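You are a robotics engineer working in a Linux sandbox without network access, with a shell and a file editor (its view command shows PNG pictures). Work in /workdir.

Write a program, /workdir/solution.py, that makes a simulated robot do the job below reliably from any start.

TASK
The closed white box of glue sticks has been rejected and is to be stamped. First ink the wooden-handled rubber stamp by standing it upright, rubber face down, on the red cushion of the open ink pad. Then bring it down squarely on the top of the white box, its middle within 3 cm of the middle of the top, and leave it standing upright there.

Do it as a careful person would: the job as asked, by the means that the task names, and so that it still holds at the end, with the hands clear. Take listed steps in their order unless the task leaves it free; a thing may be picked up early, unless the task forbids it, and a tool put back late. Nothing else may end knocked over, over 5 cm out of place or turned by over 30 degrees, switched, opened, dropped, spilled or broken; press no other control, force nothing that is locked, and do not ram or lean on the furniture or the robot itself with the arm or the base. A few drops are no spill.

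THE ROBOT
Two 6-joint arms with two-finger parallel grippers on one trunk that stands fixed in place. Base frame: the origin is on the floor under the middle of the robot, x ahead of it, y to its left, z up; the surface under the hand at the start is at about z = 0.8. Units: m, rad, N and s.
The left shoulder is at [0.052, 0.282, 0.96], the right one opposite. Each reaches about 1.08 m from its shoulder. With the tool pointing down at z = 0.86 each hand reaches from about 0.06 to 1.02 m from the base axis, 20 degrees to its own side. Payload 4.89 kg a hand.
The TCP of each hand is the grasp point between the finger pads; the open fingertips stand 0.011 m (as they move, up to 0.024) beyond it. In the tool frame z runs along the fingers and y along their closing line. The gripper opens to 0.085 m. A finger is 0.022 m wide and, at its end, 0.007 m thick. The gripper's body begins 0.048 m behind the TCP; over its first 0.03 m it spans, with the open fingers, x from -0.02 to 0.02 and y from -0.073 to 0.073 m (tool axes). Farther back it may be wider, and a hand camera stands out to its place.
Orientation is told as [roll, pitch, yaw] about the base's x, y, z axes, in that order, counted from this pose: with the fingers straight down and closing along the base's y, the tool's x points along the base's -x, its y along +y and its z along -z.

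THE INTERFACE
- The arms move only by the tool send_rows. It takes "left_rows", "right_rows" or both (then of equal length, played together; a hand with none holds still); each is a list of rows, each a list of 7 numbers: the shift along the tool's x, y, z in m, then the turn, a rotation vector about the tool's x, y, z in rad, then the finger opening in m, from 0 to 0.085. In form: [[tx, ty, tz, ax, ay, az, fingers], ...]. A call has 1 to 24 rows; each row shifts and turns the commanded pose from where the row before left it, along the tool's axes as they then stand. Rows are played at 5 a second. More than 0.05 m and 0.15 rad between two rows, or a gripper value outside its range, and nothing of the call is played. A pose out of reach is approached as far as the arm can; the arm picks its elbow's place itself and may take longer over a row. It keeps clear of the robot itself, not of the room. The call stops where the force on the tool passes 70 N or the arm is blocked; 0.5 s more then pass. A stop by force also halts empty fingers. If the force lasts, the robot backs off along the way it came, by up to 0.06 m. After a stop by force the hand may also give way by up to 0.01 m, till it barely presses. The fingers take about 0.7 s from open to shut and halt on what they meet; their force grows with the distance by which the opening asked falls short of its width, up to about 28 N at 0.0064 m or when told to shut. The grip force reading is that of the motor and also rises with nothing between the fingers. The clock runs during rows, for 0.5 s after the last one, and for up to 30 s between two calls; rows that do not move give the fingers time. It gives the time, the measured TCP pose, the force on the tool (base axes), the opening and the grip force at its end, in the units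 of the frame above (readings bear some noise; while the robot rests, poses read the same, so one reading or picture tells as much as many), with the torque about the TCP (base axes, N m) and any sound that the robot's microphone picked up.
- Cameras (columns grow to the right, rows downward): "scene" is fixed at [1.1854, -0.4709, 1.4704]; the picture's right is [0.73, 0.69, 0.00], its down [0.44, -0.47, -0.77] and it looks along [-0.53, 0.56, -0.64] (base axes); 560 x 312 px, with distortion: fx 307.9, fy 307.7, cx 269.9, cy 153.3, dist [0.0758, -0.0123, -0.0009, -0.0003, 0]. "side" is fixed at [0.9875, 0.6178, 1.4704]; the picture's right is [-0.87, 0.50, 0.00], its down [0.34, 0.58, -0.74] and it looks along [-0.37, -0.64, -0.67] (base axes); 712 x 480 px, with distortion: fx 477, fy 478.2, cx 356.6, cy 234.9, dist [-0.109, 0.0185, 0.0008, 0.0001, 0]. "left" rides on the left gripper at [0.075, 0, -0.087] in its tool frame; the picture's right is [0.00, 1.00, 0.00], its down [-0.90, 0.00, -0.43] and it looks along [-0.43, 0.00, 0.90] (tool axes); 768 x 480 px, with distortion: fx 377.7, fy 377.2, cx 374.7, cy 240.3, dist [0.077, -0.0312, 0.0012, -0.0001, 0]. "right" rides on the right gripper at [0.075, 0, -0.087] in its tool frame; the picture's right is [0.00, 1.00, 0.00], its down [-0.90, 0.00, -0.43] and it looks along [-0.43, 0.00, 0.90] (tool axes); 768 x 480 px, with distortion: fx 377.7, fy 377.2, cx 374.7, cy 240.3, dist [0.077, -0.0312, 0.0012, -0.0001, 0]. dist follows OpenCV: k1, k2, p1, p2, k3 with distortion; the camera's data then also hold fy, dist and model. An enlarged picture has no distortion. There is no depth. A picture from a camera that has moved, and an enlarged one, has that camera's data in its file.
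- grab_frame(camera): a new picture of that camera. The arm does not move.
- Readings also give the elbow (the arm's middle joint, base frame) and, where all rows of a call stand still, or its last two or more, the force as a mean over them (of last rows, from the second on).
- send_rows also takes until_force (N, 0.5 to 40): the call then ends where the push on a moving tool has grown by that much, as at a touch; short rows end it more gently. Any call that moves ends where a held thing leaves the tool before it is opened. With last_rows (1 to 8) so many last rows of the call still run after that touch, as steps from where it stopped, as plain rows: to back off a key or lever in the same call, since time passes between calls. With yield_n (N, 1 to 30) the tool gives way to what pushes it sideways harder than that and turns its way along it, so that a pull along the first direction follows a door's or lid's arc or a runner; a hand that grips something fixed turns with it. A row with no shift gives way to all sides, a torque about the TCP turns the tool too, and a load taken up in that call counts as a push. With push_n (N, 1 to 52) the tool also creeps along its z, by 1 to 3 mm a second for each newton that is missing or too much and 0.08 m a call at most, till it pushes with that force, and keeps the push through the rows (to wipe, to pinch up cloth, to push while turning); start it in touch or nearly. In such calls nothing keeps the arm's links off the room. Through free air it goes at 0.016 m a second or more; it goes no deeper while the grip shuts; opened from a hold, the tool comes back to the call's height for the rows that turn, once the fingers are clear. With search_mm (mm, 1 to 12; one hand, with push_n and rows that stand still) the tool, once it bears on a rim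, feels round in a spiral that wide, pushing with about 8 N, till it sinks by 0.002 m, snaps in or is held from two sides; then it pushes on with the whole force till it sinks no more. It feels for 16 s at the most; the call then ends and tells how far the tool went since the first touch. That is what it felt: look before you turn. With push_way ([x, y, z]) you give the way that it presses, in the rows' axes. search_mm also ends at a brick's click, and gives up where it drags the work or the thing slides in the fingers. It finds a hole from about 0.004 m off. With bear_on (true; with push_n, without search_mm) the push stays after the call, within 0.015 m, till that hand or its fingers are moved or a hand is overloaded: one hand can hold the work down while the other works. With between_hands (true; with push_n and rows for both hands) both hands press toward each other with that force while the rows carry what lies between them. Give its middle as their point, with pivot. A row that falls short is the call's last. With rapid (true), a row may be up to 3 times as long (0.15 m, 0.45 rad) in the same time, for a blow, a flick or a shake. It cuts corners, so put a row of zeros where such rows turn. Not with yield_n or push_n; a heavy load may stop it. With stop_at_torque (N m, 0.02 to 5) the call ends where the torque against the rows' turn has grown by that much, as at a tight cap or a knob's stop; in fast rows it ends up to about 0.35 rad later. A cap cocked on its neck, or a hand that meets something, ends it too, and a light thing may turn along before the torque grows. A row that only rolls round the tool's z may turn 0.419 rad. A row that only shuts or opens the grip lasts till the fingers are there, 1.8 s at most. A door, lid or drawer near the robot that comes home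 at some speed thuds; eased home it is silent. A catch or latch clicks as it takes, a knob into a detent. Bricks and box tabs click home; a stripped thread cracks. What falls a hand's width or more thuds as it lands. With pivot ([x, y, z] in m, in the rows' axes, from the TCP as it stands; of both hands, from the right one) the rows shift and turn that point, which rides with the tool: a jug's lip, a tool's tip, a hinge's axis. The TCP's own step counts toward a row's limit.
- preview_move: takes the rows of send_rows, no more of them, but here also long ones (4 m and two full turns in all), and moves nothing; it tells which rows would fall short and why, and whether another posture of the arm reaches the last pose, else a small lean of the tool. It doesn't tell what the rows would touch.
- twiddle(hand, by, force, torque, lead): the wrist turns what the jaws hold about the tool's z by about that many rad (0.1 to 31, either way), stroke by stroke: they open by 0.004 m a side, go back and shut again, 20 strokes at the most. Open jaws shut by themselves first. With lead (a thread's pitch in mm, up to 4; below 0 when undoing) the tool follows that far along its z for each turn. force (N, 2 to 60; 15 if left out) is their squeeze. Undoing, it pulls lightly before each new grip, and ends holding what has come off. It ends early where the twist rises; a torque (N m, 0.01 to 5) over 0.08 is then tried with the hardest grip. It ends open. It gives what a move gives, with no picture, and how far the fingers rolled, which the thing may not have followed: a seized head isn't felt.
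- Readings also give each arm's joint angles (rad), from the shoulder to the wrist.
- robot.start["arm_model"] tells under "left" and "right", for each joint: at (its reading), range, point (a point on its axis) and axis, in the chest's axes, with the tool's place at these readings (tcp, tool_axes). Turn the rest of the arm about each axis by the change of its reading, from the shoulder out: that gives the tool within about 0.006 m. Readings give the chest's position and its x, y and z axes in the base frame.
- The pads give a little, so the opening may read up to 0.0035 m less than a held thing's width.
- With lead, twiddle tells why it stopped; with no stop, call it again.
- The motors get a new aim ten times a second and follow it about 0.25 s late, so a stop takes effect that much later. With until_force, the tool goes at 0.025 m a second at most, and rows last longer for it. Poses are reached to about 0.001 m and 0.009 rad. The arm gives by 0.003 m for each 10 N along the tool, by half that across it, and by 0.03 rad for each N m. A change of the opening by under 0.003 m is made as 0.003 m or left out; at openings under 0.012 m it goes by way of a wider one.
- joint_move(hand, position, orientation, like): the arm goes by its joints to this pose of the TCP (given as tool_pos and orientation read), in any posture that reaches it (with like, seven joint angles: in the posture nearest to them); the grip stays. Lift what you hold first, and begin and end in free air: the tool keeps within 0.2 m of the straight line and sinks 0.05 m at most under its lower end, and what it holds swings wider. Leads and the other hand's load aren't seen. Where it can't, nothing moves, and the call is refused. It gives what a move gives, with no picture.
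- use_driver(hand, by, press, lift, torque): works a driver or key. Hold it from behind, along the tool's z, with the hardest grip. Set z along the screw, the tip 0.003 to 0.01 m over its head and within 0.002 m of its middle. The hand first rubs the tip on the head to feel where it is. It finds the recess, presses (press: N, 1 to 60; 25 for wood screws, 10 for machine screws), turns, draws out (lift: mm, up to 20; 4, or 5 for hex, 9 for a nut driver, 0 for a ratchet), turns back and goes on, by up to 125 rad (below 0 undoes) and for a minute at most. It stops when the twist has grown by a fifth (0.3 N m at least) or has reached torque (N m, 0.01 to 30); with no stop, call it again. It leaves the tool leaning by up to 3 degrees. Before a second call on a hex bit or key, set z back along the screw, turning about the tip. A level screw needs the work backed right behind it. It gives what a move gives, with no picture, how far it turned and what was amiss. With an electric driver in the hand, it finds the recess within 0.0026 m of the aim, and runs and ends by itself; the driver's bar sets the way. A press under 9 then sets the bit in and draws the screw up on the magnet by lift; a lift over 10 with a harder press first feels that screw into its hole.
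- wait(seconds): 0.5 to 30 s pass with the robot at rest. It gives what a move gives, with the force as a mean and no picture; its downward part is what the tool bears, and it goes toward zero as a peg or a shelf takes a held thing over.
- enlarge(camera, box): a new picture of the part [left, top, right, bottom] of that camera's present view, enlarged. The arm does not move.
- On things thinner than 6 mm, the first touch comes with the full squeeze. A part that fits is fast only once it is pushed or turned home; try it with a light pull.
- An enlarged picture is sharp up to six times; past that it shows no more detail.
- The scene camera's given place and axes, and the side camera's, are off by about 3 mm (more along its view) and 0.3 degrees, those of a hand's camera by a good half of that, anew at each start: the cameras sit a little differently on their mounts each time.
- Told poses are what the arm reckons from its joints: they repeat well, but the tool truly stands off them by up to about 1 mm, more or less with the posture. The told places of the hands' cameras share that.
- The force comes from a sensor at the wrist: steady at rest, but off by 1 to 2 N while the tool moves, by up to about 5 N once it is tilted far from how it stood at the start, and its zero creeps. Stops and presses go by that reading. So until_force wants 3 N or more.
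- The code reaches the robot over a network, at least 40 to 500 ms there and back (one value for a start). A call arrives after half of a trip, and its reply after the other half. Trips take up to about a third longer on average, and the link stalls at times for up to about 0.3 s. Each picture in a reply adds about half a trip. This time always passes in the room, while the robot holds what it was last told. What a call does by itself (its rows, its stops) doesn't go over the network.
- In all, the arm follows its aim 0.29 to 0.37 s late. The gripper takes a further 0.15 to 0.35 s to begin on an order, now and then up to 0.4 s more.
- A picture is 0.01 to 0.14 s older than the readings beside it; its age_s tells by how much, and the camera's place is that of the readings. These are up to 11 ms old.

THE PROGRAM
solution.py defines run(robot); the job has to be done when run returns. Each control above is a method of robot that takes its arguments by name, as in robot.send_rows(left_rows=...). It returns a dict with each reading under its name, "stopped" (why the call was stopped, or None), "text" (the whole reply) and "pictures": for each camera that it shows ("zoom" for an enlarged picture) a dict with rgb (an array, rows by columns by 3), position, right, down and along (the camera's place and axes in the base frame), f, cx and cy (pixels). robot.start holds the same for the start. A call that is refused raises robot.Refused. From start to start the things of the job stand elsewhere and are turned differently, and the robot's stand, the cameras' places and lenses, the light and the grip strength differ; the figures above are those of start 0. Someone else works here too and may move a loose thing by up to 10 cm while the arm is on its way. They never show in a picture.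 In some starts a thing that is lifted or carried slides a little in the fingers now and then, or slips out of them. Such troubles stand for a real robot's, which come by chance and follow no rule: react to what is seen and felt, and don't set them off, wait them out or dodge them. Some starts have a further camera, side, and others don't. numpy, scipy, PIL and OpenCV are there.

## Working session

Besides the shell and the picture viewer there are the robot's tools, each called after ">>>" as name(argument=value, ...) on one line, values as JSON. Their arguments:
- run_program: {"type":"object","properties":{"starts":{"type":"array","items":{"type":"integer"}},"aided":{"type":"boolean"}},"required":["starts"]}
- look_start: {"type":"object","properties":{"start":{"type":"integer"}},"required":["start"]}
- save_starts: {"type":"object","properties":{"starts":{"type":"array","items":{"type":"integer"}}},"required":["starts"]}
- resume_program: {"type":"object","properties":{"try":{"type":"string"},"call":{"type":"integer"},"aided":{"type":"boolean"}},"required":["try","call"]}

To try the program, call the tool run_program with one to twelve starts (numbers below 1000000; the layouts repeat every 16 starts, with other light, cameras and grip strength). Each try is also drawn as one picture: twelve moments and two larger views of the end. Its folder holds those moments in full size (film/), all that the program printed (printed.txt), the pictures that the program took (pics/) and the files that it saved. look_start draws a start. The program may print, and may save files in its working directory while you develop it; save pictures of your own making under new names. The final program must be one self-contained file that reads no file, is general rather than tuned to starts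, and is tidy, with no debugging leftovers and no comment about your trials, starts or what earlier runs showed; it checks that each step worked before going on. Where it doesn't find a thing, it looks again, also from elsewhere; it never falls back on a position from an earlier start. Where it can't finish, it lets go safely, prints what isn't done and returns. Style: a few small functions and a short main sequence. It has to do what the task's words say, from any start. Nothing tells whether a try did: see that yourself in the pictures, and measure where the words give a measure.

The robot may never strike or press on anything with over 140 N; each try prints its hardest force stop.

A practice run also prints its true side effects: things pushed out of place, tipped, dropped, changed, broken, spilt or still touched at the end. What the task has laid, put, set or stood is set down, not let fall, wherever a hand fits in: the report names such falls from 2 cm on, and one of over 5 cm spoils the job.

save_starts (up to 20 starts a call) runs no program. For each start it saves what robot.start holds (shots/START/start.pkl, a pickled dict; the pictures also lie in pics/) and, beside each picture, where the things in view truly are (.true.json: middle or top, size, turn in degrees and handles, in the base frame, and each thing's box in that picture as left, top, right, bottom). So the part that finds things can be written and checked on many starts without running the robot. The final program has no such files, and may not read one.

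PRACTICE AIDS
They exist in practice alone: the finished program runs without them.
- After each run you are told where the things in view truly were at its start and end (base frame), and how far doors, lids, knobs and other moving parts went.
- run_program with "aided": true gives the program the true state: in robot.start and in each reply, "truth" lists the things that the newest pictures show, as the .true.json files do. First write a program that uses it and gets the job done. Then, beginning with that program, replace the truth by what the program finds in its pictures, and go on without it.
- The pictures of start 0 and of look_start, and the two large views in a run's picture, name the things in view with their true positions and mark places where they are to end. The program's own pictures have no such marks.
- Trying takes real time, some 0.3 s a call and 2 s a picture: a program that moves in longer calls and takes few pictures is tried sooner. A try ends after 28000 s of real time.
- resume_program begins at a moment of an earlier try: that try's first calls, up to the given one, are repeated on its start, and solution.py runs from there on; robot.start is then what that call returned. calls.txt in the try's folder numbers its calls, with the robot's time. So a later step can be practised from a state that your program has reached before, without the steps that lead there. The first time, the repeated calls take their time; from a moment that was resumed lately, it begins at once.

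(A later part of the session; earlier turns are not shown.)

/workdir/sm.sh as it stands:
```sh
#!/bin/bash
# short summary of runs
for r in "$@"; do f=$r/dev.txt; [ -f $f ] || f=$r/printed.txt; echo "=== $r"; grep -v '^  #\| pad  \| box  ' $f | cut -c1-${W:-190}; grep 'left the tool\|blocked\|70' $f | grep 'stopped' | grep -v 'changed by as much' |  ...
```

```bash
cd /workdir && W=215 ./sm.sh runs/009_start12 | head -70
```

```text
=== runs/009_start12
   g1 stamp (1.0106 0.0058 0.8160 yaw 46.8 tilt 90.0) m=0.87 0.6s ERR [-1.9  2.1  0. ] mm yaw -0.2 truetilt 89
PLAN pad stage 2 left hold 0.061 cost 7.59 pick [ 1.014  0.003  0.828  0.    -0.785 -0.754] put [ 0.797  0.01   0.828  0.    -0.785 -1.801] slack [0.022 0.113] room [0.006 0.013] 0.1s
   g2 stamp (1.0148 0.0008 0.8160 yaw 46.4 tilt 90.0) m=0.89 0.0s ERR [ 2. -3.  0.] mm yaw -0.6 truetilt 89
   g3 stamp (1.0131 0.0028 0.8160 yaw 46.9 tilt 90.0) m=0.90 0.0s ERR [ 0.6 -0.8  0. ] mm yaw -0.1 truetilt 89
   g4 stamp (1.0121 0.0027 0.8160 yaw 48.6 tilt 90.0) m=0.95 0.1s ERR [ 0.3 -0.1  0. ] mm yaw 1.6 truetilt 89
STEP take False
   g5 stamp (1.0105 0.0056 0.8160 yaw 47.2 tilt 90.0) m=0.86 0.0s ERR [-1.9  2.2  0. ] mm yaw 0.2 truetilt 89
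PLAN pad stage 2 left hold 0.061 cost 8.05 pick [1.014 0.003 0.828 0.    0.785 2.395] put [0.797 0.05  0.828 0.    0.785 1.348] slack [0.022 0.125] room [0.004 0.013] 0.1s
   g6 stamp (1.0119 0.0048 0.8160 yaw 46.2 tilt 90.0) m=0.87 0.0s ERR [-1.   0.8  0. ] mm yaw -0.8 truetilt 89
   g7 stamp (1.0117 0.0039 0.8160 yaw 47.1 tilt 90.0) m=0.85 0.0s ERR [-0.7  0.3  0. ] mm yaw 0.1 truetilt 89
   g8 stamp (1.0116 0.0033 0.8160 yaw 47.5 tilt 90.0) m=0.82 0.0s ERR [-0.7 -0.1  0. ] mm yaw 0.5 truetilt 89
STEP take True
STEP put False
   g9 stamp (0.9253 0.0743 0.8160 yaw -100.6 tilt 90.0) m=0.94 0.5s ERR [1.9 0.4 0. ] mm yaw 1.4 truetilt 89
PLAN pad stage 0 left hold 0.031 cost 11.12 pick [ 0.861  0.086  0.829 -0.    -0.611 -0.184] put [ 1.069  0.182  0.88   0.     0.96  -2.795] slack [0.179 0.014] room [ 0.014 -0.002] 0.0s
   g10 stamp (0.9257 0.0725 0.8160 yaw -102.1 tilt 90.0) m=0.95 0.0s ERR [ 2.6 -0.4  0. ] mm yaw -0.1 truetilt 89
   g11 stamp (0.9256 0.0729 0.8160 yaw -101.4 tilt 90.0) m=0.94 0.0s ERR [ 2.4 -0.3  0. ] mm yaw 0.6 truetilt 89
   g12 stamp (0.9258 0.0727 0.8160 yaw -101.7 tilt 90.0) m=0.95 0.0s ERR [ 2.6 -0.4  0. ] mm yaw 0.3 truetilt 89
STEP take True
   g13 HELD  (1.0814 0.1861 0.8435 yaw 110.1 tilt 0.5) m=0.92 (0.91) ERR [-0.5 -0.2 -1.5] mm yaw 1.1 truetilt 1 
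   g14 HELD  (1.0808 0.1854 0.8294 yaw 110.2 tilt 0.4) m=0.93 (0.93) ERR [-1.3 -0.4 -1.6] mm yaw 1.2 truetilt 1 
   g15 HELD  (1.0795 0.1810 0.8309 yaw 106.2 tilt 1.0) m=0.94 (0.93) ERR [-1.2 -0.1 -0.1] mm yaw 0.2 truetilt 1 
STEP touch True
   g16 HELD  (1.0792 0.1805 0.8153 yaw 106.4 tilt 0.9) m=0.95 (0.95) ERR [-1.2 -0.9  1.3] mm yaw 0.4 truetilt 1 
STEP put True
STEP press True
   g17 stamp (1.0819 0.1822 0.8140 yaw 107.4 tilt 0.0) m=0.89 0.0s ERR [1.9 1.2 0. ] mm yaw 1.4 truetilt 0
STEP stands_on True
PLAN box stage 0 left hold 0.031 cost 5.28 pick [ 1.082  0.182  0.87   0.    -0.785 -0.262] put [ 0.95  -0.137  0.916 -0.    -0.785 -0.482] slack [0.021 0.017] room [0.023 0.042] 0.0s
   g18 stamp (1.0839 0.1798 0.8140 yaw 104.5 tilt 0.0) m=0.91 0.0s ERR [ 3.9 -1.2  0. ] mm yaw -1.5 truetilt 0
   g19 stamp (1.0849 0.1793 0.8140 yaw 104.5 tilt 0.0) m=0.92 0.0s ERR [ 4.9 -1.7  0. ] mm yaw -1.5 truetilt 0
   g20 stamp (1.0844 0.1793 0.8140 yaw 105.8 tilt 0.0) m=0.93 0.0s ERR [ 4.4 -1.7  0. ] mm yaw -0.2 truetilt 0
STEP take True
   g21 HELD  (0.9480 -0.1364 0.8906 yaw 94.9 tilt 0.7) m=0.95 (0.94) ERR [ 4.4 -2.1 -0.4] mm yaw 0.9 truetilt 2 
   g22 HELD  (0.9491 -0.1367 0.8750 yaw 94.5 tilt 0.2) m=0.95 (0.95) ERR [ 4.2 -2.6 -0. ] mm yaw 0.5 truetilt 2 
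STEP touch True
   g23 HELD  (0.9491 -0.1364 0.8611 yaw 94.5 tilt 0.2) m=0.95 (0.95) ERR [ 4.2 -2.5  1.1] mm yaw 0.5 truetilt 1 
STEP put True
STEP press True
   g24 stamp (0.9443 -0.1335 0.8600 yaw 95.4 tilt 0.0) m=0.96 0.0s ERR [-0.7  0.5  0. ] mm yaw 1.4 truetilt 0
STEP stands_on True
Done: the stamp is inked and stands on the white box.
  #29 t=137.1 l n=17  pos [0.9975, 0.0053, 0.973] ori [0.0, 0.787, 2.319] F [-0.2, 0.3, 0.2] w 0.0000 el 0.50 j6 2.66 stopped in row 10 (left hand): the held thing left the tool; the commanded pose is now the measured on
```

```bash
cd /workdir && cat core.py
```

```text
"""Ink the rubber stamp on the red cushion, then stamp the white box and leave the stamp on it.

Poses are 4 x 4 matrices in the base frame. The stamp's origin is the middle of its rubber face,
the pad's and the box's the middle of their tops. A hand's pose is the identity when its fingers
point straight down and close along y. A grasp is the hand's pose in the stamp's frame.
"""
from collections import namedtuple
from functools import partial
from itertools import product

import cv2
import numpy as np
from numpy.linalg import inv, norm
from scipy import ndimage
from scipy.optimize import minimize
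from scipy.spatial.transform import Rotation

BENCH = 0.80                    # height of the work surface
WORK_AREA = np.array([[0.55, -0.60], [1.35, 0.70]])
CUSHION = (0.096, 0.058, 0.014)  # length, width, height of the top above the bench
CARTON = (0.140, 0.115, 0.060)
FACE = (0.057, 0.027)           # the stamp's rubber face
KNOB = 0.061                    # height of the knob's widest part above the face
OPEN, SHUT = 0.085, 0.0
STAND_OFF, HOVER = 0.08, 0.03   # distances kept before taking the stamp and before pressing it
PRESS = 8.0                     # N
LOOKOUTS = ((0.66, 0.38, 1.22, -0.52, -0.75),   # x, y, z, pitch, yaw of the left hand;
            (0.72, 0.20, 1.20, -0.30, -0.30),   # the right hand mirrors it
            (0.70, 0.42, 1.16, -0.30, 0.00))


class Stuck(Exception):
    """The job cannot go on."""


# ---------------------------------------------------------------- geometry

def frame(x=0.0, y=0.0, z=0.0, roll=0.0, pitch=0.0, yaw=0.0):
    """A pose, or an array of poses where the arguments are arrays."""
    values = np.stack(np.broadcast_arrays(x, y, z, roll, pitch, yaw), -1)
    flat = values.reshape(-1, 6)
    poses = np.tile(np.eye(4), (len(flat), 1, 1))
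    poses[:, :3, 3] = flat[:, :3]
    poses[:, :3, :3] = Rotation.from_euler("xyz", flat[:, 3:]).as_matrix()
    return poses.reshape(values.shape[:-1] + (4, 4))


def frames(**ranges):
    """The poses for all combinations of the given values."""
    grids = np.meshgrid(*ranges.values(), indexing="ij")
    return frame(**{name: grid.ravel() for name, grid in zip(ranges, grids)})


def carried(pose, points):
    return points @ np.swapaxes(pose[..., :3, :3], -1, -2) + pose[..., None, :3, 3]


def tilt(pose):
    return np.arccos(np.clip(pose[..., 2, 2], -1, 1))


def apart(a, b):
    return norm(a[..., :3, 3] - b[..., :3, 3], axis=-1)


def turned(a, b):
    return np.arccos(np.clip((np.sum(a[..., :3, :3] * b[..., :3, :3], axis=(-2, -1)) - 1) / 2, -1, 1))


def unlike(a, b):
    """How much two poses differ; 0.05 rad counts as 0.005 m."""
    return apart(a, b) + 0.1 * turned(a, b)


def turns(count):
    return np.arange(count) * 2 * np.pi / count


def block(length, width, low, high):
    return np.array([(x * length, y * width, z)
                     for x in (-0.5, 0.5) for y in (-0.5, 0.5) for z in (low, high)])


def lathe(*rings):
    return np.array([(r * np.cos(a), r * np.sin(a), z) for z, r in rings for a in turns(12)])


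def gap(pose, length, width, points):
    """How far points lie beside the rectangle at this pose (0 over it)."""
    local = (points - pose[:3, 3]) @ pose[:3, :2]
    return norm(np.maximum(np.abs(local) - (length / 2, width / 2), 0), axis=-1)


# ---------------------------------------------------------------- seeing

OTHER, GREEN, YELLOW, WOOD, RED, WHITE, HIDDEN = range(7)

# parts: convex point sets. votes: what a pixel of each colour within the outline counts for.
# rests: the poses in which the thing can lie still, but for x, y and yaw.
Thing = namedtuple("Thing", "parts colour votes rests roams")
STAMP_PARTS = [np.vstack([block(0.059, 0.025, 0.002, 0.0175), block(0.062, 0.028, 0.005, 0.015)]),
               lathe((0.017, 0.009), (0.033, 0.0075)),
               lathe((0.033, 0.0075), (0.053, 0.0145), (KNOB, 0.016), (0.069, 0.014), (0.078, 0))]
STAMP_BALLS = np.array([(-0.02, 0, 0.016), (0, 0, 0.016), (0.02, 0, 0.016), (0, 0, KNOB)])
STAMP_RESTS = [frame(z=BENCH + level) @ attitude for level in (0, CUSHION[2], CARTON[2])
               for attitude in (frame(), frame(y=0.035, z=0.016, roll=np.pi / 2),
                                frame(x=-0.033, z=0.035, pitch=1.88))]
THINGS = {
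    "pad": Thing([block(*CUSHION[:2], 0, 0)], RED, (-1, -1, -1, 0, 1, -0.5, 0),
                 [frame(z=BENCH + CUSHION[2])], 0.2),
    "box": Thing([block(*CARTON[:2], -CARTON[2], 0)], WHITE, (-0.3, -1, -1, 0, -1, 1, 0),
                 [frame(z=BENCH + CARTON[2])], 0.2),
    "stamp": Thing(STAMP_PARTS, WOOD, (-0.2, -1, -1, 1, -0.5, -0.2, 0), STAMP_RESTS, np.inf),
}
RESTING = (0, 0, np.inf, np.inf, np.inf, 0)
PINCHED = (5, np.inf, 1, 5, 5, 5)
BALL = lathe(*[(np.sin(a), np.cos(a)) for a in np.linspace(-1.4, 1.4, 6)])


def classify(rgb):
    """The colour class of each pixel, from ratios that change little with the light."""
    smooth = cv2.GaussianBlur(rgb.astype(np.float32), (0, 0), 0.8) + 4
    red, green, blue = np.log(smooth).transpose(2, 0, 1)
    tint, warmth, level = red + blue - 2 * green, red - blue, smooth.max(axis=2)
    classes = ((OTHER, (level < 35) | (warmth < -0.4)),
               (RED, (tint > 0.2) & (warmth > 0.18) & (tint > 0.5 * warmth)),
               (GREEN, (tint < -0.26) & (warmth < 0.35)),
               (YELLOW, tint < -0.32),
               (WOOD, warmth > 0.38),
               (WHITE, (level > 90) & (tint < 0.2)))
    return np.select([test for _, test in classes], [name for name, _ in classes]).astype(np.uint8)


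class View:
    """A picture as undistorted colour classes, with the robot's own parts marked as hidden."""

    def __init__(self, picture, trust, spheres):
        lens = np.array([[picture["f"], 0, picture["cx"]],
                         [0, picture.get("fy", picture["f"]), picture["cy"]], [0, 0, 1]])
        self.size = picture["rgb"].shape[1::-1]
        self.eye, self.focal, self.trust = np.array(picture["position"]), picture["f"], trust
        self.matrix = lens @ [picture["right"], picture["down"], picture["along"]]
        maps = cv2.initUndistortRectifyMap(lens, np.array(picture.get("dist", np.zeros(5))), None,
                                           lens, self.size, cv2.CV_32FC1)
        self.colours = cv2.remap(classify(picture["rgb"]), *maps, cv2.INTER_NEAREST,
                                 borderValue=HIDDEN)
        for centre, radius in spheres:
            mask, colours = self.outline([centre + (radius + 0.005) * BALL])
            colours[(mask > 0) & np.isin(colours, (OTHER, WHITE))] = HIDDEN
        rays = self.rays(np.indices(self.size, np.float32).T)
        beyond = (rays[..., 2] >= 0) | ~over_bench(self.meet(rays, BENCH))
        self.colours[beyond & (self.colours != GREEN)] = HIDDEN

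    def project(self, points):
        """Pixels and depths."""
        seen = (points - self.eye) @ self.matrix.T
        return seen[..., :2] / np.maximum(seen[..., 2:], 0.01), seen[..., 2]

    def outline(self, parts, margin=0):
        """The mask of convex parts within a window of the picture, and that window's colours."""
        pixels, depths = self.project(np.vstack(parts))
        low = np.clip(pixels.min(axis=0) - margin, 0, self.size).astype(int)
        high = np.clip(pixels.max(axis=0) + margin + 2, 0, self.size).astype(int)
        colours = self.colours[low[1]:high[1], low[0]:high[0]]
        mask = np.zeros(colours.shape, np.uint8)
        if mask.size and depths.min() > 0.01:
            for part in np.split(pixels - low, np.cumsum([len(part) for part in parts[:-1]])):
                cv2.fillConvexPoly(mask, cv2.convexHull(np.int32(16 * part)), 1, shift=4)
        return mask, colours

    def count(self, parts):
        """The number of pixels of each colour within the outline."""
        mask, colours = self.outline(parts)
        return np.bincount(colours[mask > 0], minlength=HIDDEN + 1)

    def weight(self, pose):
        """What one pixel on a thing at this pose counts for: more, by area, in a near view."""
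        return self.trust * norm(pose[:3, 3] - self.eye) / self.focal ** 2

    def rays(self, pixels):
        return pixels @ inv(self.matrix).T[:2] + inv(self.matrix).T[2]

    def meet(self, rays, height):
        return self.eye + rays * (height - self.eye[2]) / rays[..., 2:]

    def patches(self, colour):
        """The directions to the largest patches of a colour."""
        _, _, stats, middles = cv2.connectedComponentsWithStats(np.uint8(self.colours == colour))
        return self.rays(middles[[n for n in np.argsort(-stats[:, 4]) if n and stats[n, 4] > 25][:4]])


def over_bench(points):
    return np.all((WORK_AREA[0] < points[..., :2]) & (points[..., :2] < WORK_AREA[1]), axis=-1)


def covered(thing, view, pose):
    """The pixels of each colour within the thing's outline; the stamp's red face counts as wood."""
    counts = view.count([carried(pose, part) for part in thing.parts])
    if thing.colour == WOOD and (view.eye - pose[:3, 3]) @ pose[:3, 2] < 0:
        rubber = min(counts[RED], view.count([carried(pose, block(*FACE, 0, 0.003))])[RED])
        counts[[WOOD, RED]] += rubber, -rubber
    return counts


def score(thing, views, pose, near):
    """How well the thing's outline at this pose, close to the pose `near`, covers its colour."""
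    return sum(view.weight(near) * (covered(thing, view, pose) @ thing.votes) for view in views)


def match(thing, views, pose):
    """The overlap, 0 to 1, of the outline and the colour patch; 0 if too little of it shows."""
    parts = [carried(pose, part) for part in thing.parts]
    against = np.maximum(-np.array(thing.votes), 0)
    hit = miss = shown = 0.0
    for view in views:
        counts, weight = covered(thing, view, pose), view.weight(pose)
        reach = 0.012 * view.focal / norm(pose[:3, 3] - view.eye)
        mask, colours = view.outline(parts, reach)
        hit += weight * counts[thing.colour]
        miss += weight * (counts @ against + np.sum(colours[mask == 0] == thing.colour))
        shown = max(shown, counts[thing.colour] * (0.012 / reach) ** 2)
    return hit / (hit + miss) if shown > 0.1 * np.ptp(np.vstack(thing.parts)[:, 0]) ** 2 else 0.0


def refine(thing, views, pose, pivot=None, stiffness=RESTING):
    """The best pose near this one, shifted along and turned about the pivot's axes.

    stiffness tells for each of these six ways how firmly the given pose is believed.
    """
    if pivot is None:
        pivot = frame(*carried(pose, np.vstack(thing.parts)).mean(axis=0))
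    free, local = np.isfinite(stiffness), inv(pivot) @ pose
    axes = np.diag([1, 1, 1, 25, 25, 25])[free]
    springs = abs(score(thing, views, pose, pose)) * np.array(stiffness)[free]

    def moved(step):
        return pivot @ frame(*step @ axes) @ local

    def loss(step):
        return norm(springs * step) - score(thing, views, moved(step), pose)

    step = np.zeros(len(axes))
    for size in (0.008, -0.003):
        simplex = step + size * np.vstack([0 * step, np.eye(len(step))])
        step = minimize(loss, step, method="Nelder-Mead",
                        options={"initial_simplex": simplex, "xatol": 2e-4, "fatol": np.inf}).x
    return moved(step)


def guesses(thing, views):
    """Resting poses of the thing on each patch of its colour."""
    for view in views:
        for ray in view.patches(thing.colour):
            for rest in thing.rests:
                height = carried(rest, np.vstack([p.mean(axis=0) for p in thing.parts]))[:, 2].mean()
                x, y, _ = view.meet(ray, height)
                yield from frame(x, y, yaw=turns(12)) @ rest


def locate(thing, views, before=None):
    """The thing's pose, or None if the views don't show it. It is sought first where it was."""
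    def merit(pose):
        return score(thing, views, pose, pose)

    poses = [] if before is None else [refine(thing, views, before)]
    if poses and match(thing, views, poses[0]) > 0.8:
        return poses[0]
    starts = sorted(guesses(thing, views), key=merit, reverse=True)[:10]
    poses += [refine(thing, views, pose) for pose in starts]
    poses = [pose for pose in poses if match(thing, views, pose) > 0.5]
    if before is not None:
        poses = [min(pose @ frame(yaw=turns(2)), key=partial(turned, before))
                 for pose in poses if apart(pose, before) < thing.roams]
    return max(poses, key=merit, default=None)


# ---------------------------------------------------------------- the arms

def hand_spheres(opening):
    """Fingers, body, camera and wrist as x, y, z, radius in the hand's frame."""
    finger = ((opening / 2 + 0.004, -0.002, 0.013), (opening / 2 + 0.010, 0.022, 0.016),
              (0.035 + opening / 4, 0.055, 0.022))
    return np.array([(0, side * y, z, r) for y, z, r in finger for side in (-1, 1)]
                    + [(0, 0, 0.06, 0.025), (-0.075, 0, 0.1, 0.025), (0.05, 0, 0.09, 0.028)]
                    + [(0, 0, z, 0.043) for z in (0.1, 0.14, 0.18, 0.22, 0.26)])


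class Arm:
    """One arm: its kinematics with the elbow up, and its moves."""

    def __init__(self, robot, name):
        self.robot, self.name, self.reading, self.opening = robot, name, robot.start, OPEN
        self.side, self.grasp = 1 if name == "left" else -1, None
        self.base = np.add(robot.start["chest position"], robot.start["arm_model"][name]["point"][0])

    @property
    def pose(self):
        return frame(*self.reading[self.name + "_tool_pos"], *self.reading[self.name + "_orientation"])

    @property
    def width(self):
        return self.reading[self.name + "_width"]

    @property
    def holding(self):
        return self.opening == SHUT and self.width > 0.008

    def posture(self, hands):
        """For hand poses: spare reach, wrist roll, heading of the arm, and points along it."""
        wrist = hands[..., :3, 3] + 0.2425 * hands[..., :3, 2]
        x, y, _ = np.moveaxis(wrist - self.base, -1, 0)
        heading = np.arctan2(y, x) + self.side * np.arcsin(0.134 / np.hypot(x, y))
        across = np.stack([-np.sin(heading), np.cos(heading), 0 * heading], -1)
        link = np.cross(across, hands[..., :3, 2])
        link /= norm(link, axis=-1, keepdims=True) + 1e-9
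        roll = np.arctan2(np.sum(hands[..., :3, 1] * link, -1), np.sum(hands[..., :3, 0] * link, -1))
        corner = wrist - 0.1 * link
        end = corner + self.side * 0.134 * across
        span = norm(end - self.base, axis=-1, keepdims=True)
        along = (end - self.base) / span
        foot = (0.425 ** 2 - 0.392 ** 2 + span ** 2) / (2 * span)
        elbow = self.base + foot * along + np.sqrt(np.maximum(0.425 ** 2 - foot ** 2, 0)) * np.cross(along, across)
        points = [(wrist + corner) / 2, corner, (corner + end) / 2]
        points += [end + share * (elbow - end) for share in np.linspace(0, 1, 8)]
        return 0.817 - span[..., 0], roll, heading, np.stack(points, -2)

    def spheres(self, hands, opening):
        """Centres and radii of spheres that cover hand and forearm at these hand poses."""
< truncated lines 330-391 >
...start["pictures"] if name not in ("left", "right")]
        self.poses, self.distances, self.missed = {}, None, []

    def views(self, cameras):
        spheres = [s for arm in self.arms for s in zip(*arm.spheres(arm.pose, arm.width))]
        return [View(self.robot.grab_frame(camera=name)["pictures"][name],
                     0.4 if name in self.fixed else 1.0, spheres) for name in cameras]

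    def update(self, views, names, slack=0.0):
        """Find the named things anew, ignoring shifts within the slack; returns those found."""
        found = set()
        for name in names:
            before = self.poses.get(name)
            pose = locate(THINGS[name], views, before)
            if pose is not None:
                found.add(name)
                if before is None or unlike(before, pose) >= slack:
                    self.poses[name] = pose
        return found

    def park(self, lookout=LOOKOUTS[0]):
        x, y, z, pitch, yaw = lookout
        for arm in sorted(self.arms, key=lambda arm: arm.pose[2, 3]):
            goal = frame(x, arm.side * y, z, 0, pitch, arm.side * yaw)
            if apart(arm.pose, goal) > 0.01:
                self.travel(arm, goal)

    def survey(self, *needed):
        """With both hands out of the way, find the things; try further lookouts for those needed."""
        views, found = [], set()
        for lookout in LOOKOUTS:
            self.park(lookout)
            views += self.views(["left", "right"] + self.fixed)
            found |= self.update(views, [name for name in THINGS if name not in found])
            if found >= set(needed):
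                self.map_clutter(views)
                return self.park()
        raise Stuck("cannot see the " + " or the ".join(sorted(set(needed) - found)))

    def map_clutter(self, views):
        """Count as clutter what stands on the bench where no view shows green through it."""
        low, high = np.r_[WORK_AREA[0], BENCH], np.r_[WORK_AREA[1], BENCH + 0.2]
        cells = np.stack(np.meshgrid(*[np.arange(a, b, self.CELL) for a, b in zip(low, high)],
                                     indexing="ij"), -1)
        solid = cells[..., 2] < BENCH + 0.105
        for view in views:
            clear = cv2.erode(np.uint8(np.isin(view.colours, (GREEN, RED, WOOD))), np.ones((5, 5)))
            pixels, _ = view.project(cells)
            solid &= ndimage.map_coordinates(clear, [pixels[..., 1], pixels[..., 0]], order=0) == 0
        solid[..., :2] = solid[..., 2:3]
        solid = np.logical_and.accumulate(solid, axis=2)
        tins = [gap(self.poses["pad"] @ frame(y=side * 0.036), 0.11, 0.144, cells) for side in (-1, 1)]
        solid &= max(tins, key=lambda tin: solid[tin == 0].sum()) > 0.015
        solid &= gap(self.poses["box"], *CARTON[:2], cells) > 0.025
        solid &= gap(frame(*self.poses["stamp"][:2, :] @ (0, 0, 0.035, 1)), 0, 0, cells) > 0.05
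        self.distances = (ndimage.distance_transform_edt(~solid) - 0.5) * self.CELL

    def room(self, centres, radii):
        """The least distance from these spheres to the bench, the clutter, the pad and the box."""
        room = centres[..., 2] - BENCH
        if self.distances is not None:
            index = np.moveaxis(centres - np.r_[WORK_AREA[0], BENCH], -1, 0) / self.CELL
            room = np.minimum(room, ndimage.map_coordinates(self.distances, index, order=1, cval=1))
            for name, length, width in (("box", *CARTON[:2]), ("pad", 0.11, 0.215)):
                above = np.maximum(centres[..., 2] - self.poses[name][2, 3], 0)
                room = np.minimum(room, np.hypot(gap(self.poses[name], length, width, centres), above))
        return (room - radii).min(axis=-1)

    def travel(self, arm, goal):
        """Take the hand to the goal by the lowest way that leaves room for it and what it holds."""
        def cost(lifts):
            hands = frame(*arm.way(goal, *lifts)[4:-4].T)
            centres, radii = arm.spheres(hands, max(arm.opening, arm.width))
            room = self.room(centres, radii).min()
            if arm.holding:
                room = min(room, self.room(carried(hands @ inv(arm.grasp), STAMP_BALLS), 0.016).min())
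            elif "stamp" in self.poses:
                balls = carried(self.poses["stamp"], STAMP_BALLS)[:, None, None]
                room = min(room, (norm(centres - balls, axis=-1) - radii - 0.016).min())
            return sum(lifts) + 20 * max(0.025 - room, 0)

        heights = np.arange(0, 0.16, 0.015)
        lifts = min(((rise, drop) for rise in heights for drop in heights), key=cost)
        return arm.follow(arm.way(goal, *lifts), 0.018 if arm.holding else 0.028)


# ---------------------------------------------------------------- planning

# The point at which the stamp is gripped, its width there, the hand's turn against the axis of a
# lying stamp, and a cost for the risk.
Hold = namedtuple("Hold", "point width turn risk")
BY_KNOB = [Hold((0, 0, KNOB), 0.031, 0, 0)]
BY_BLOCK = [Hold((0, 0, 0.01), 0.061, 0, 1), Hold((0.023, 0, 0.01), 0.016, np.pi / 2, 3),
            Hold((-0.023, 0, 0.01), 0.016, np.pi / 2, 3)]
Stage = namedtuple("Stage", "choices holds")
Leg = namedtuple("Leg", "cost arm hold opening grasp spot")


def strain(bench, arm, hands, opening):
    """How awkward hand poses are: tilted, stretched or cramped. Infinite where impossible."""
    reach, roll, _, _ = arm.posture(hands)
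    possible = (reach > 0.003) & (np.abs(roll) < 2.85) & (tilt(hands) < 1.05)
    room = np.full(reach.shape, -1.0)
    room[possible] = bench.room(*arm.spheres(hands[possible], opening))
    cost = (tilt(hands) ** 2 + 0.05 * np.abs(roll) + 2 * np.maximum(1 - reach / 0.04, 0) ** 2
            + 4 * np.maximum(1 - room / 0.025, 0) ** 2)
    return np.where(possible & (room > -0.005), cost, np.inf)


def put_strain(bench, arm, hands, opening):
    return strain(bench, arm, hands, opening) + strain(bench, arm, frame(z=HOVER) @ hands, opening)


def grips(stamp, hold):
    """Hand poses with a level closing line for a hold; clear of the bench if the stamp lies."""
    x, y, z = carried(stamp, np.array(hold.point))[0]
    pitches = np.radians(np.arange(-55, 56, 5))
    if tilt(stamp) < 0.8:
        return frames(x=x, y=y, z=z - 0.005, pitch=pitches, yaw=turns(24))
    yaws = np.arctan2(stamp[1, 2], stamp[0, 2]) + hold.turn + turns(2)
    return frames(x=x, y=y, z=z + 0.006, pitch=pitches, yaw=yaws) @ frame(z=0.008)


def spots(bench, goal):
    """Poses for the stamp on the pad or the box, and how far each falls short of the ideal."""
    if goal == "pad":
        shifts, yaws = (-0.006, 0, 0.006), np.add.outer(turns(2), (-0.2, -0.1, 0, 0.1, 0.2)).ravel()
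    else:
        shifts, yaws = (-0.01, 0, 0.01), turns(24)
    local = frames(x=shifts, y=shifts, yaw=yaws)
    askew = np.abs(local[:, 0, 0] * local[:, 1, 0])
    return bench.poses[goal] @ local, 60 * norm(local[:, :2, 3], axis=1) + (3 if goal == "pad" else 0.6) * askew


def free_spots(bench, attitude):
    """Poses for the stamp on free parts of the bench that both hands reach, and their costs."""
    places = frames(x=np.arange(0.76, 0.95, 0.03), y=np.arange(-0.3, 0.31, 0.04), z=BENCH)
    room = bench.room(places[:, None, :3, 3] + (0, 0, 0.09), 0)
    places = places[(room > 0.088) & (gap(bench.poses["pad"], 0.11, 0.215, places[:, :3, 3]) > 0.05)]
    cost = 5 * apart(places, frame(0.76, 0, BENCH))
    best = np.argsort(cost)[:16]
    return (places[best, None] @ frame(yaw=turns(12)) @ attitude).reshape(-1, 4, 4), np.repeat(cost[best], 12)


def stands(bench):
    """Poses in which the stamp may stand meanwhile: on the pad for choice, else on the bench."""
    (on_pad, pad_costs), (on_bench, bench_costs) = spots(bench, "pad"), free_spots(bench, frame())
    return np.vstack([on_pad, on_bench]), np.r_[pad_costs, bench_costs + 3]


def legs(bench, stamp, stage):
    """For each of a stage's targets in reach, the easiest ways there in one grasp; the best first."""
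    found, (targets, penalties) = [], stage.choices()
    for arm, hold in product(bench.arms, stage.holds):
        hands, opening = grips(stamp, hold), min(hold.width + 0.028, OPEN)
        taking = sum(strain(bench, arm, hands @ frame(z=back), opening) for back in (0, STAND_OFF))
        taking += hold.risk + sum(3 * (unlike(hands, hand) < 0.04) for hand in bench.missed)
        grasps, taking = inv(stamp) @ hands[taking < np.inf], taking[taking < np.inf]
        if len(grasps):
            putting = put_strain(bench, arm, targets[:, None] @ grasps, opening)
            found += [Leg(costs.min(), arm, hold, opening, grasps[costs.argmin()], target)
                      for costs, target in zip(taking + putting + penalties[:, None], targets)]
    return sorted((leg for leg in found if leg.cost < np.inf), key=lambda leg: leg.cost)


def attitude(stamp):
    """The stamp's pose moved to the origin, its middle over it and its lowest point level with it."""
    points = carried(stamp, np.vstack(STAMP_PARTS))
    return frame(*-(stamp @ (0, 0, 0.035, 1))[:2], -points[:, 2].min()) @ stamp


def plan(bench, goal):
    """The next leg, and the stages at which it may end: the planned one, then the makeshifts.

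    Where no single grasp will do, the stamp is first stood elsewhere, and a lying stamp that
    cannot be raised as it lies is first laid the other way round.
    """
    stamp = bench.poses["stamp"]
    stages = [Stage(partial(spots, bench, goal), BY_KNOB), Stage(partial(stands, bench), BY_KNOB),
              Stage(partial(free_spots, bench, attitude(stamp)), BY_KNOB + BY_BLOCK)]
    for n, stage in enumerate(stages):
        for leg in legs(bench, stamp, stage)[:100]:
            if n == 0 or legs(bench, leg.spot, stages[n - 1]):
                return leg, stages[n:], n == 0
    raise Stuck("no hand can bring the stamp to the " + goal)


# ---------------------------------------------------------------- handling

def take(bench, leg):
    """Close in on the stamp, looking at each step, and grip it; True if it is held as planned."""
    arm, planned, point = leg.arm, dict(bench.poses), frame(*leg.hold.point)
    hand = planned["stamp"] @ leg.grasp
    arm.opening = leg.opening
    if not bench.travel(arm, hand @ frame(z=STAND_OFF)):
        return False
    for distance in (0.03, 0.0, 0.0):
        views = bench.views(["left", "right"])
        bench.update(views, ("pad", "box"), slack=0.015)
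        if not bench.update(views, ["stamp"]):
            return False
        shift = ((bench.poses["stamp"] - planned["stamp"]) @ point)[:3, 3]
        if norm(shift) > 0.015 or any(unlike(bench.poses[name], planned[name]) > 0.04 for name in THINGS):
            return False
        goal = frame(*shift) @ hand @ frame(z=distance)
        if apart(goal, arm.pose) > 0.002 and not arm.move(goal, until_force=10):
            return False
    arm.grip(SHUT)
    arm.grasp = inv(bench.poses["stamp"]) @ arm.pose
    return abs(arm.width - leg.hold.width) < 0.006


def check_grasp(arm, views):
    """Correct the grasp for what the stamp has slid or swung between the pads."""
    pivot = frame(*arm.pose[:3, 3], yaw=np.arctan2(-arm.pose[0, 1], arm.pose[1, 1]))
    seen = refine(THINGS["stamp"], views, arm.pose @ inv(arm.grasp), pivot, PINCHED)
    if match(THINGS["stamp"], views, seen) > 0.5:
        arm.grasp = inv(seen) @ arm.pose


def touch(arm, depth):
    """Lower the held stamp by at most this depth; True if it came to rest on something."""
    stopped = not arm.move(frame(z=-depth) @ arm.pose, pace=0.0012, until_force=4)
    return stopped and arm.holding and arm.reading["stopped"] is not None


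def put(bench, leg, choices):
    """Bring the held stamp down on the best of choices(), looking before each step.

    True once it rests there, still in the hand.
    """
    arm, spot, touching = leg.arm, leg.spot, False
    for _ in range(12):
        targets, penalties = choices()
        costs = (put_strain(bench, arm, targets @ arm.grasp, leg.opening) + penalties
                 + 30 * apart(targets, spot) + 10 * turned(targets, spot))
        if not arm.holding or not np.isfinite(costs).any():
            return False
        spot = targets[costs.argmin()]
        hand = spot @ arm.grasp
        height = arm.pose[2, 3] - hand[2, 3]
        off = unlike(arm.pose, frame(z=height) @ hand)
        if touching and off < 0.022 and abs(height) < 0.009:
            bench.poses["stamp"] = spot
            return True
        if touching or off > 0.025 or height < 0:
            touching = False
            bench.travel(arm, frame(z=HOVER) @ hand)
        elif off > 0.008 or height > 0.022:
            arm.move(frame(z=0.015) @ hand)
        else:
            touching = touch(arm, height + 0.009)
        if arm.holding:
            views = bench.views(["left", "right"])
            check_grasp(arm, views)
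            bench.update(views, ("pad", "box"), slack=0.015)
    return False


def press(arm):
    """Press the resting stamp straight down; True if the hand felt the push."""
    before = arm.reading[arm.name + "_force"][2]
    for _ in range(3):
        arm.send(np.zeros((6, 6)), push_n=PRESS, push_way=(arm.pose[2, :3] * (1, -1, 1)).tolist())
        if not arm.holding or arm.reading[arm.name + "_force"][2] - before > PRESS / 4:
            return arm.holding
    return False


def carry(bench, goal):
    """Take the stamp one leg further and let it go; True if it was pressed on the goal."""
    (leg, stages, direct), pressed = plan(bench, goal), False
    arm, hand = leg.arm, bench.poses["stamp"] @ leg.grasp
    if not take(bench, leg):
        bench.missed.append(hand)
    elif put(bench, leg, stages[0].choices):
        pressed = direct and press(arm)
    elif not any(put(bench, leg, stage.choices) for stage in stages[1:]) and arm.holding:
        touch(arm, arm.pose[2, 3] - BENCH)
    arm.grip(leg.opening)
    arm.move(arm.pose @ frame(z=STAND_OFF), pace=0.015)
    return pressed


def stands_on(bench, goal):
    """Whether the stamp was last seen upright on the goal, and well placed there."""
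    local = inv(bench.poses[goal]) @ bench.poses["stamp"]
    if tilt(local) > 0.1 or abs(local[2, 3]) > 0.006:
        return False
    if goal == "box":
        return norm(local[:2, 3]) < 0.022
    return gap(frame(), *CUSHION[:2], carried(local, block(*FACE, 0, 0))).max() < 0.002


def stamp_on(bench, goal):
    """Press the stamp on the goal and leave it standing there."""
    for _ in range(10):
        pressed = carry(bench, goal)
        bench.survey("stamp", goal)
        if pressed and stands_on(bench, goal):
            return
    raise Stuck("the stamp would not stand on the " + goal)


def run(robot):
    bench = Bench(robot)
    try:
        bench.survey(*THINGS)
        stamp_on(bench, "pad")
        stamp_on(bench, "box")
        print("Done: the stamp is inked and stands on the white box.")
    except Stuck as why:
        print("Not done:", why)
```

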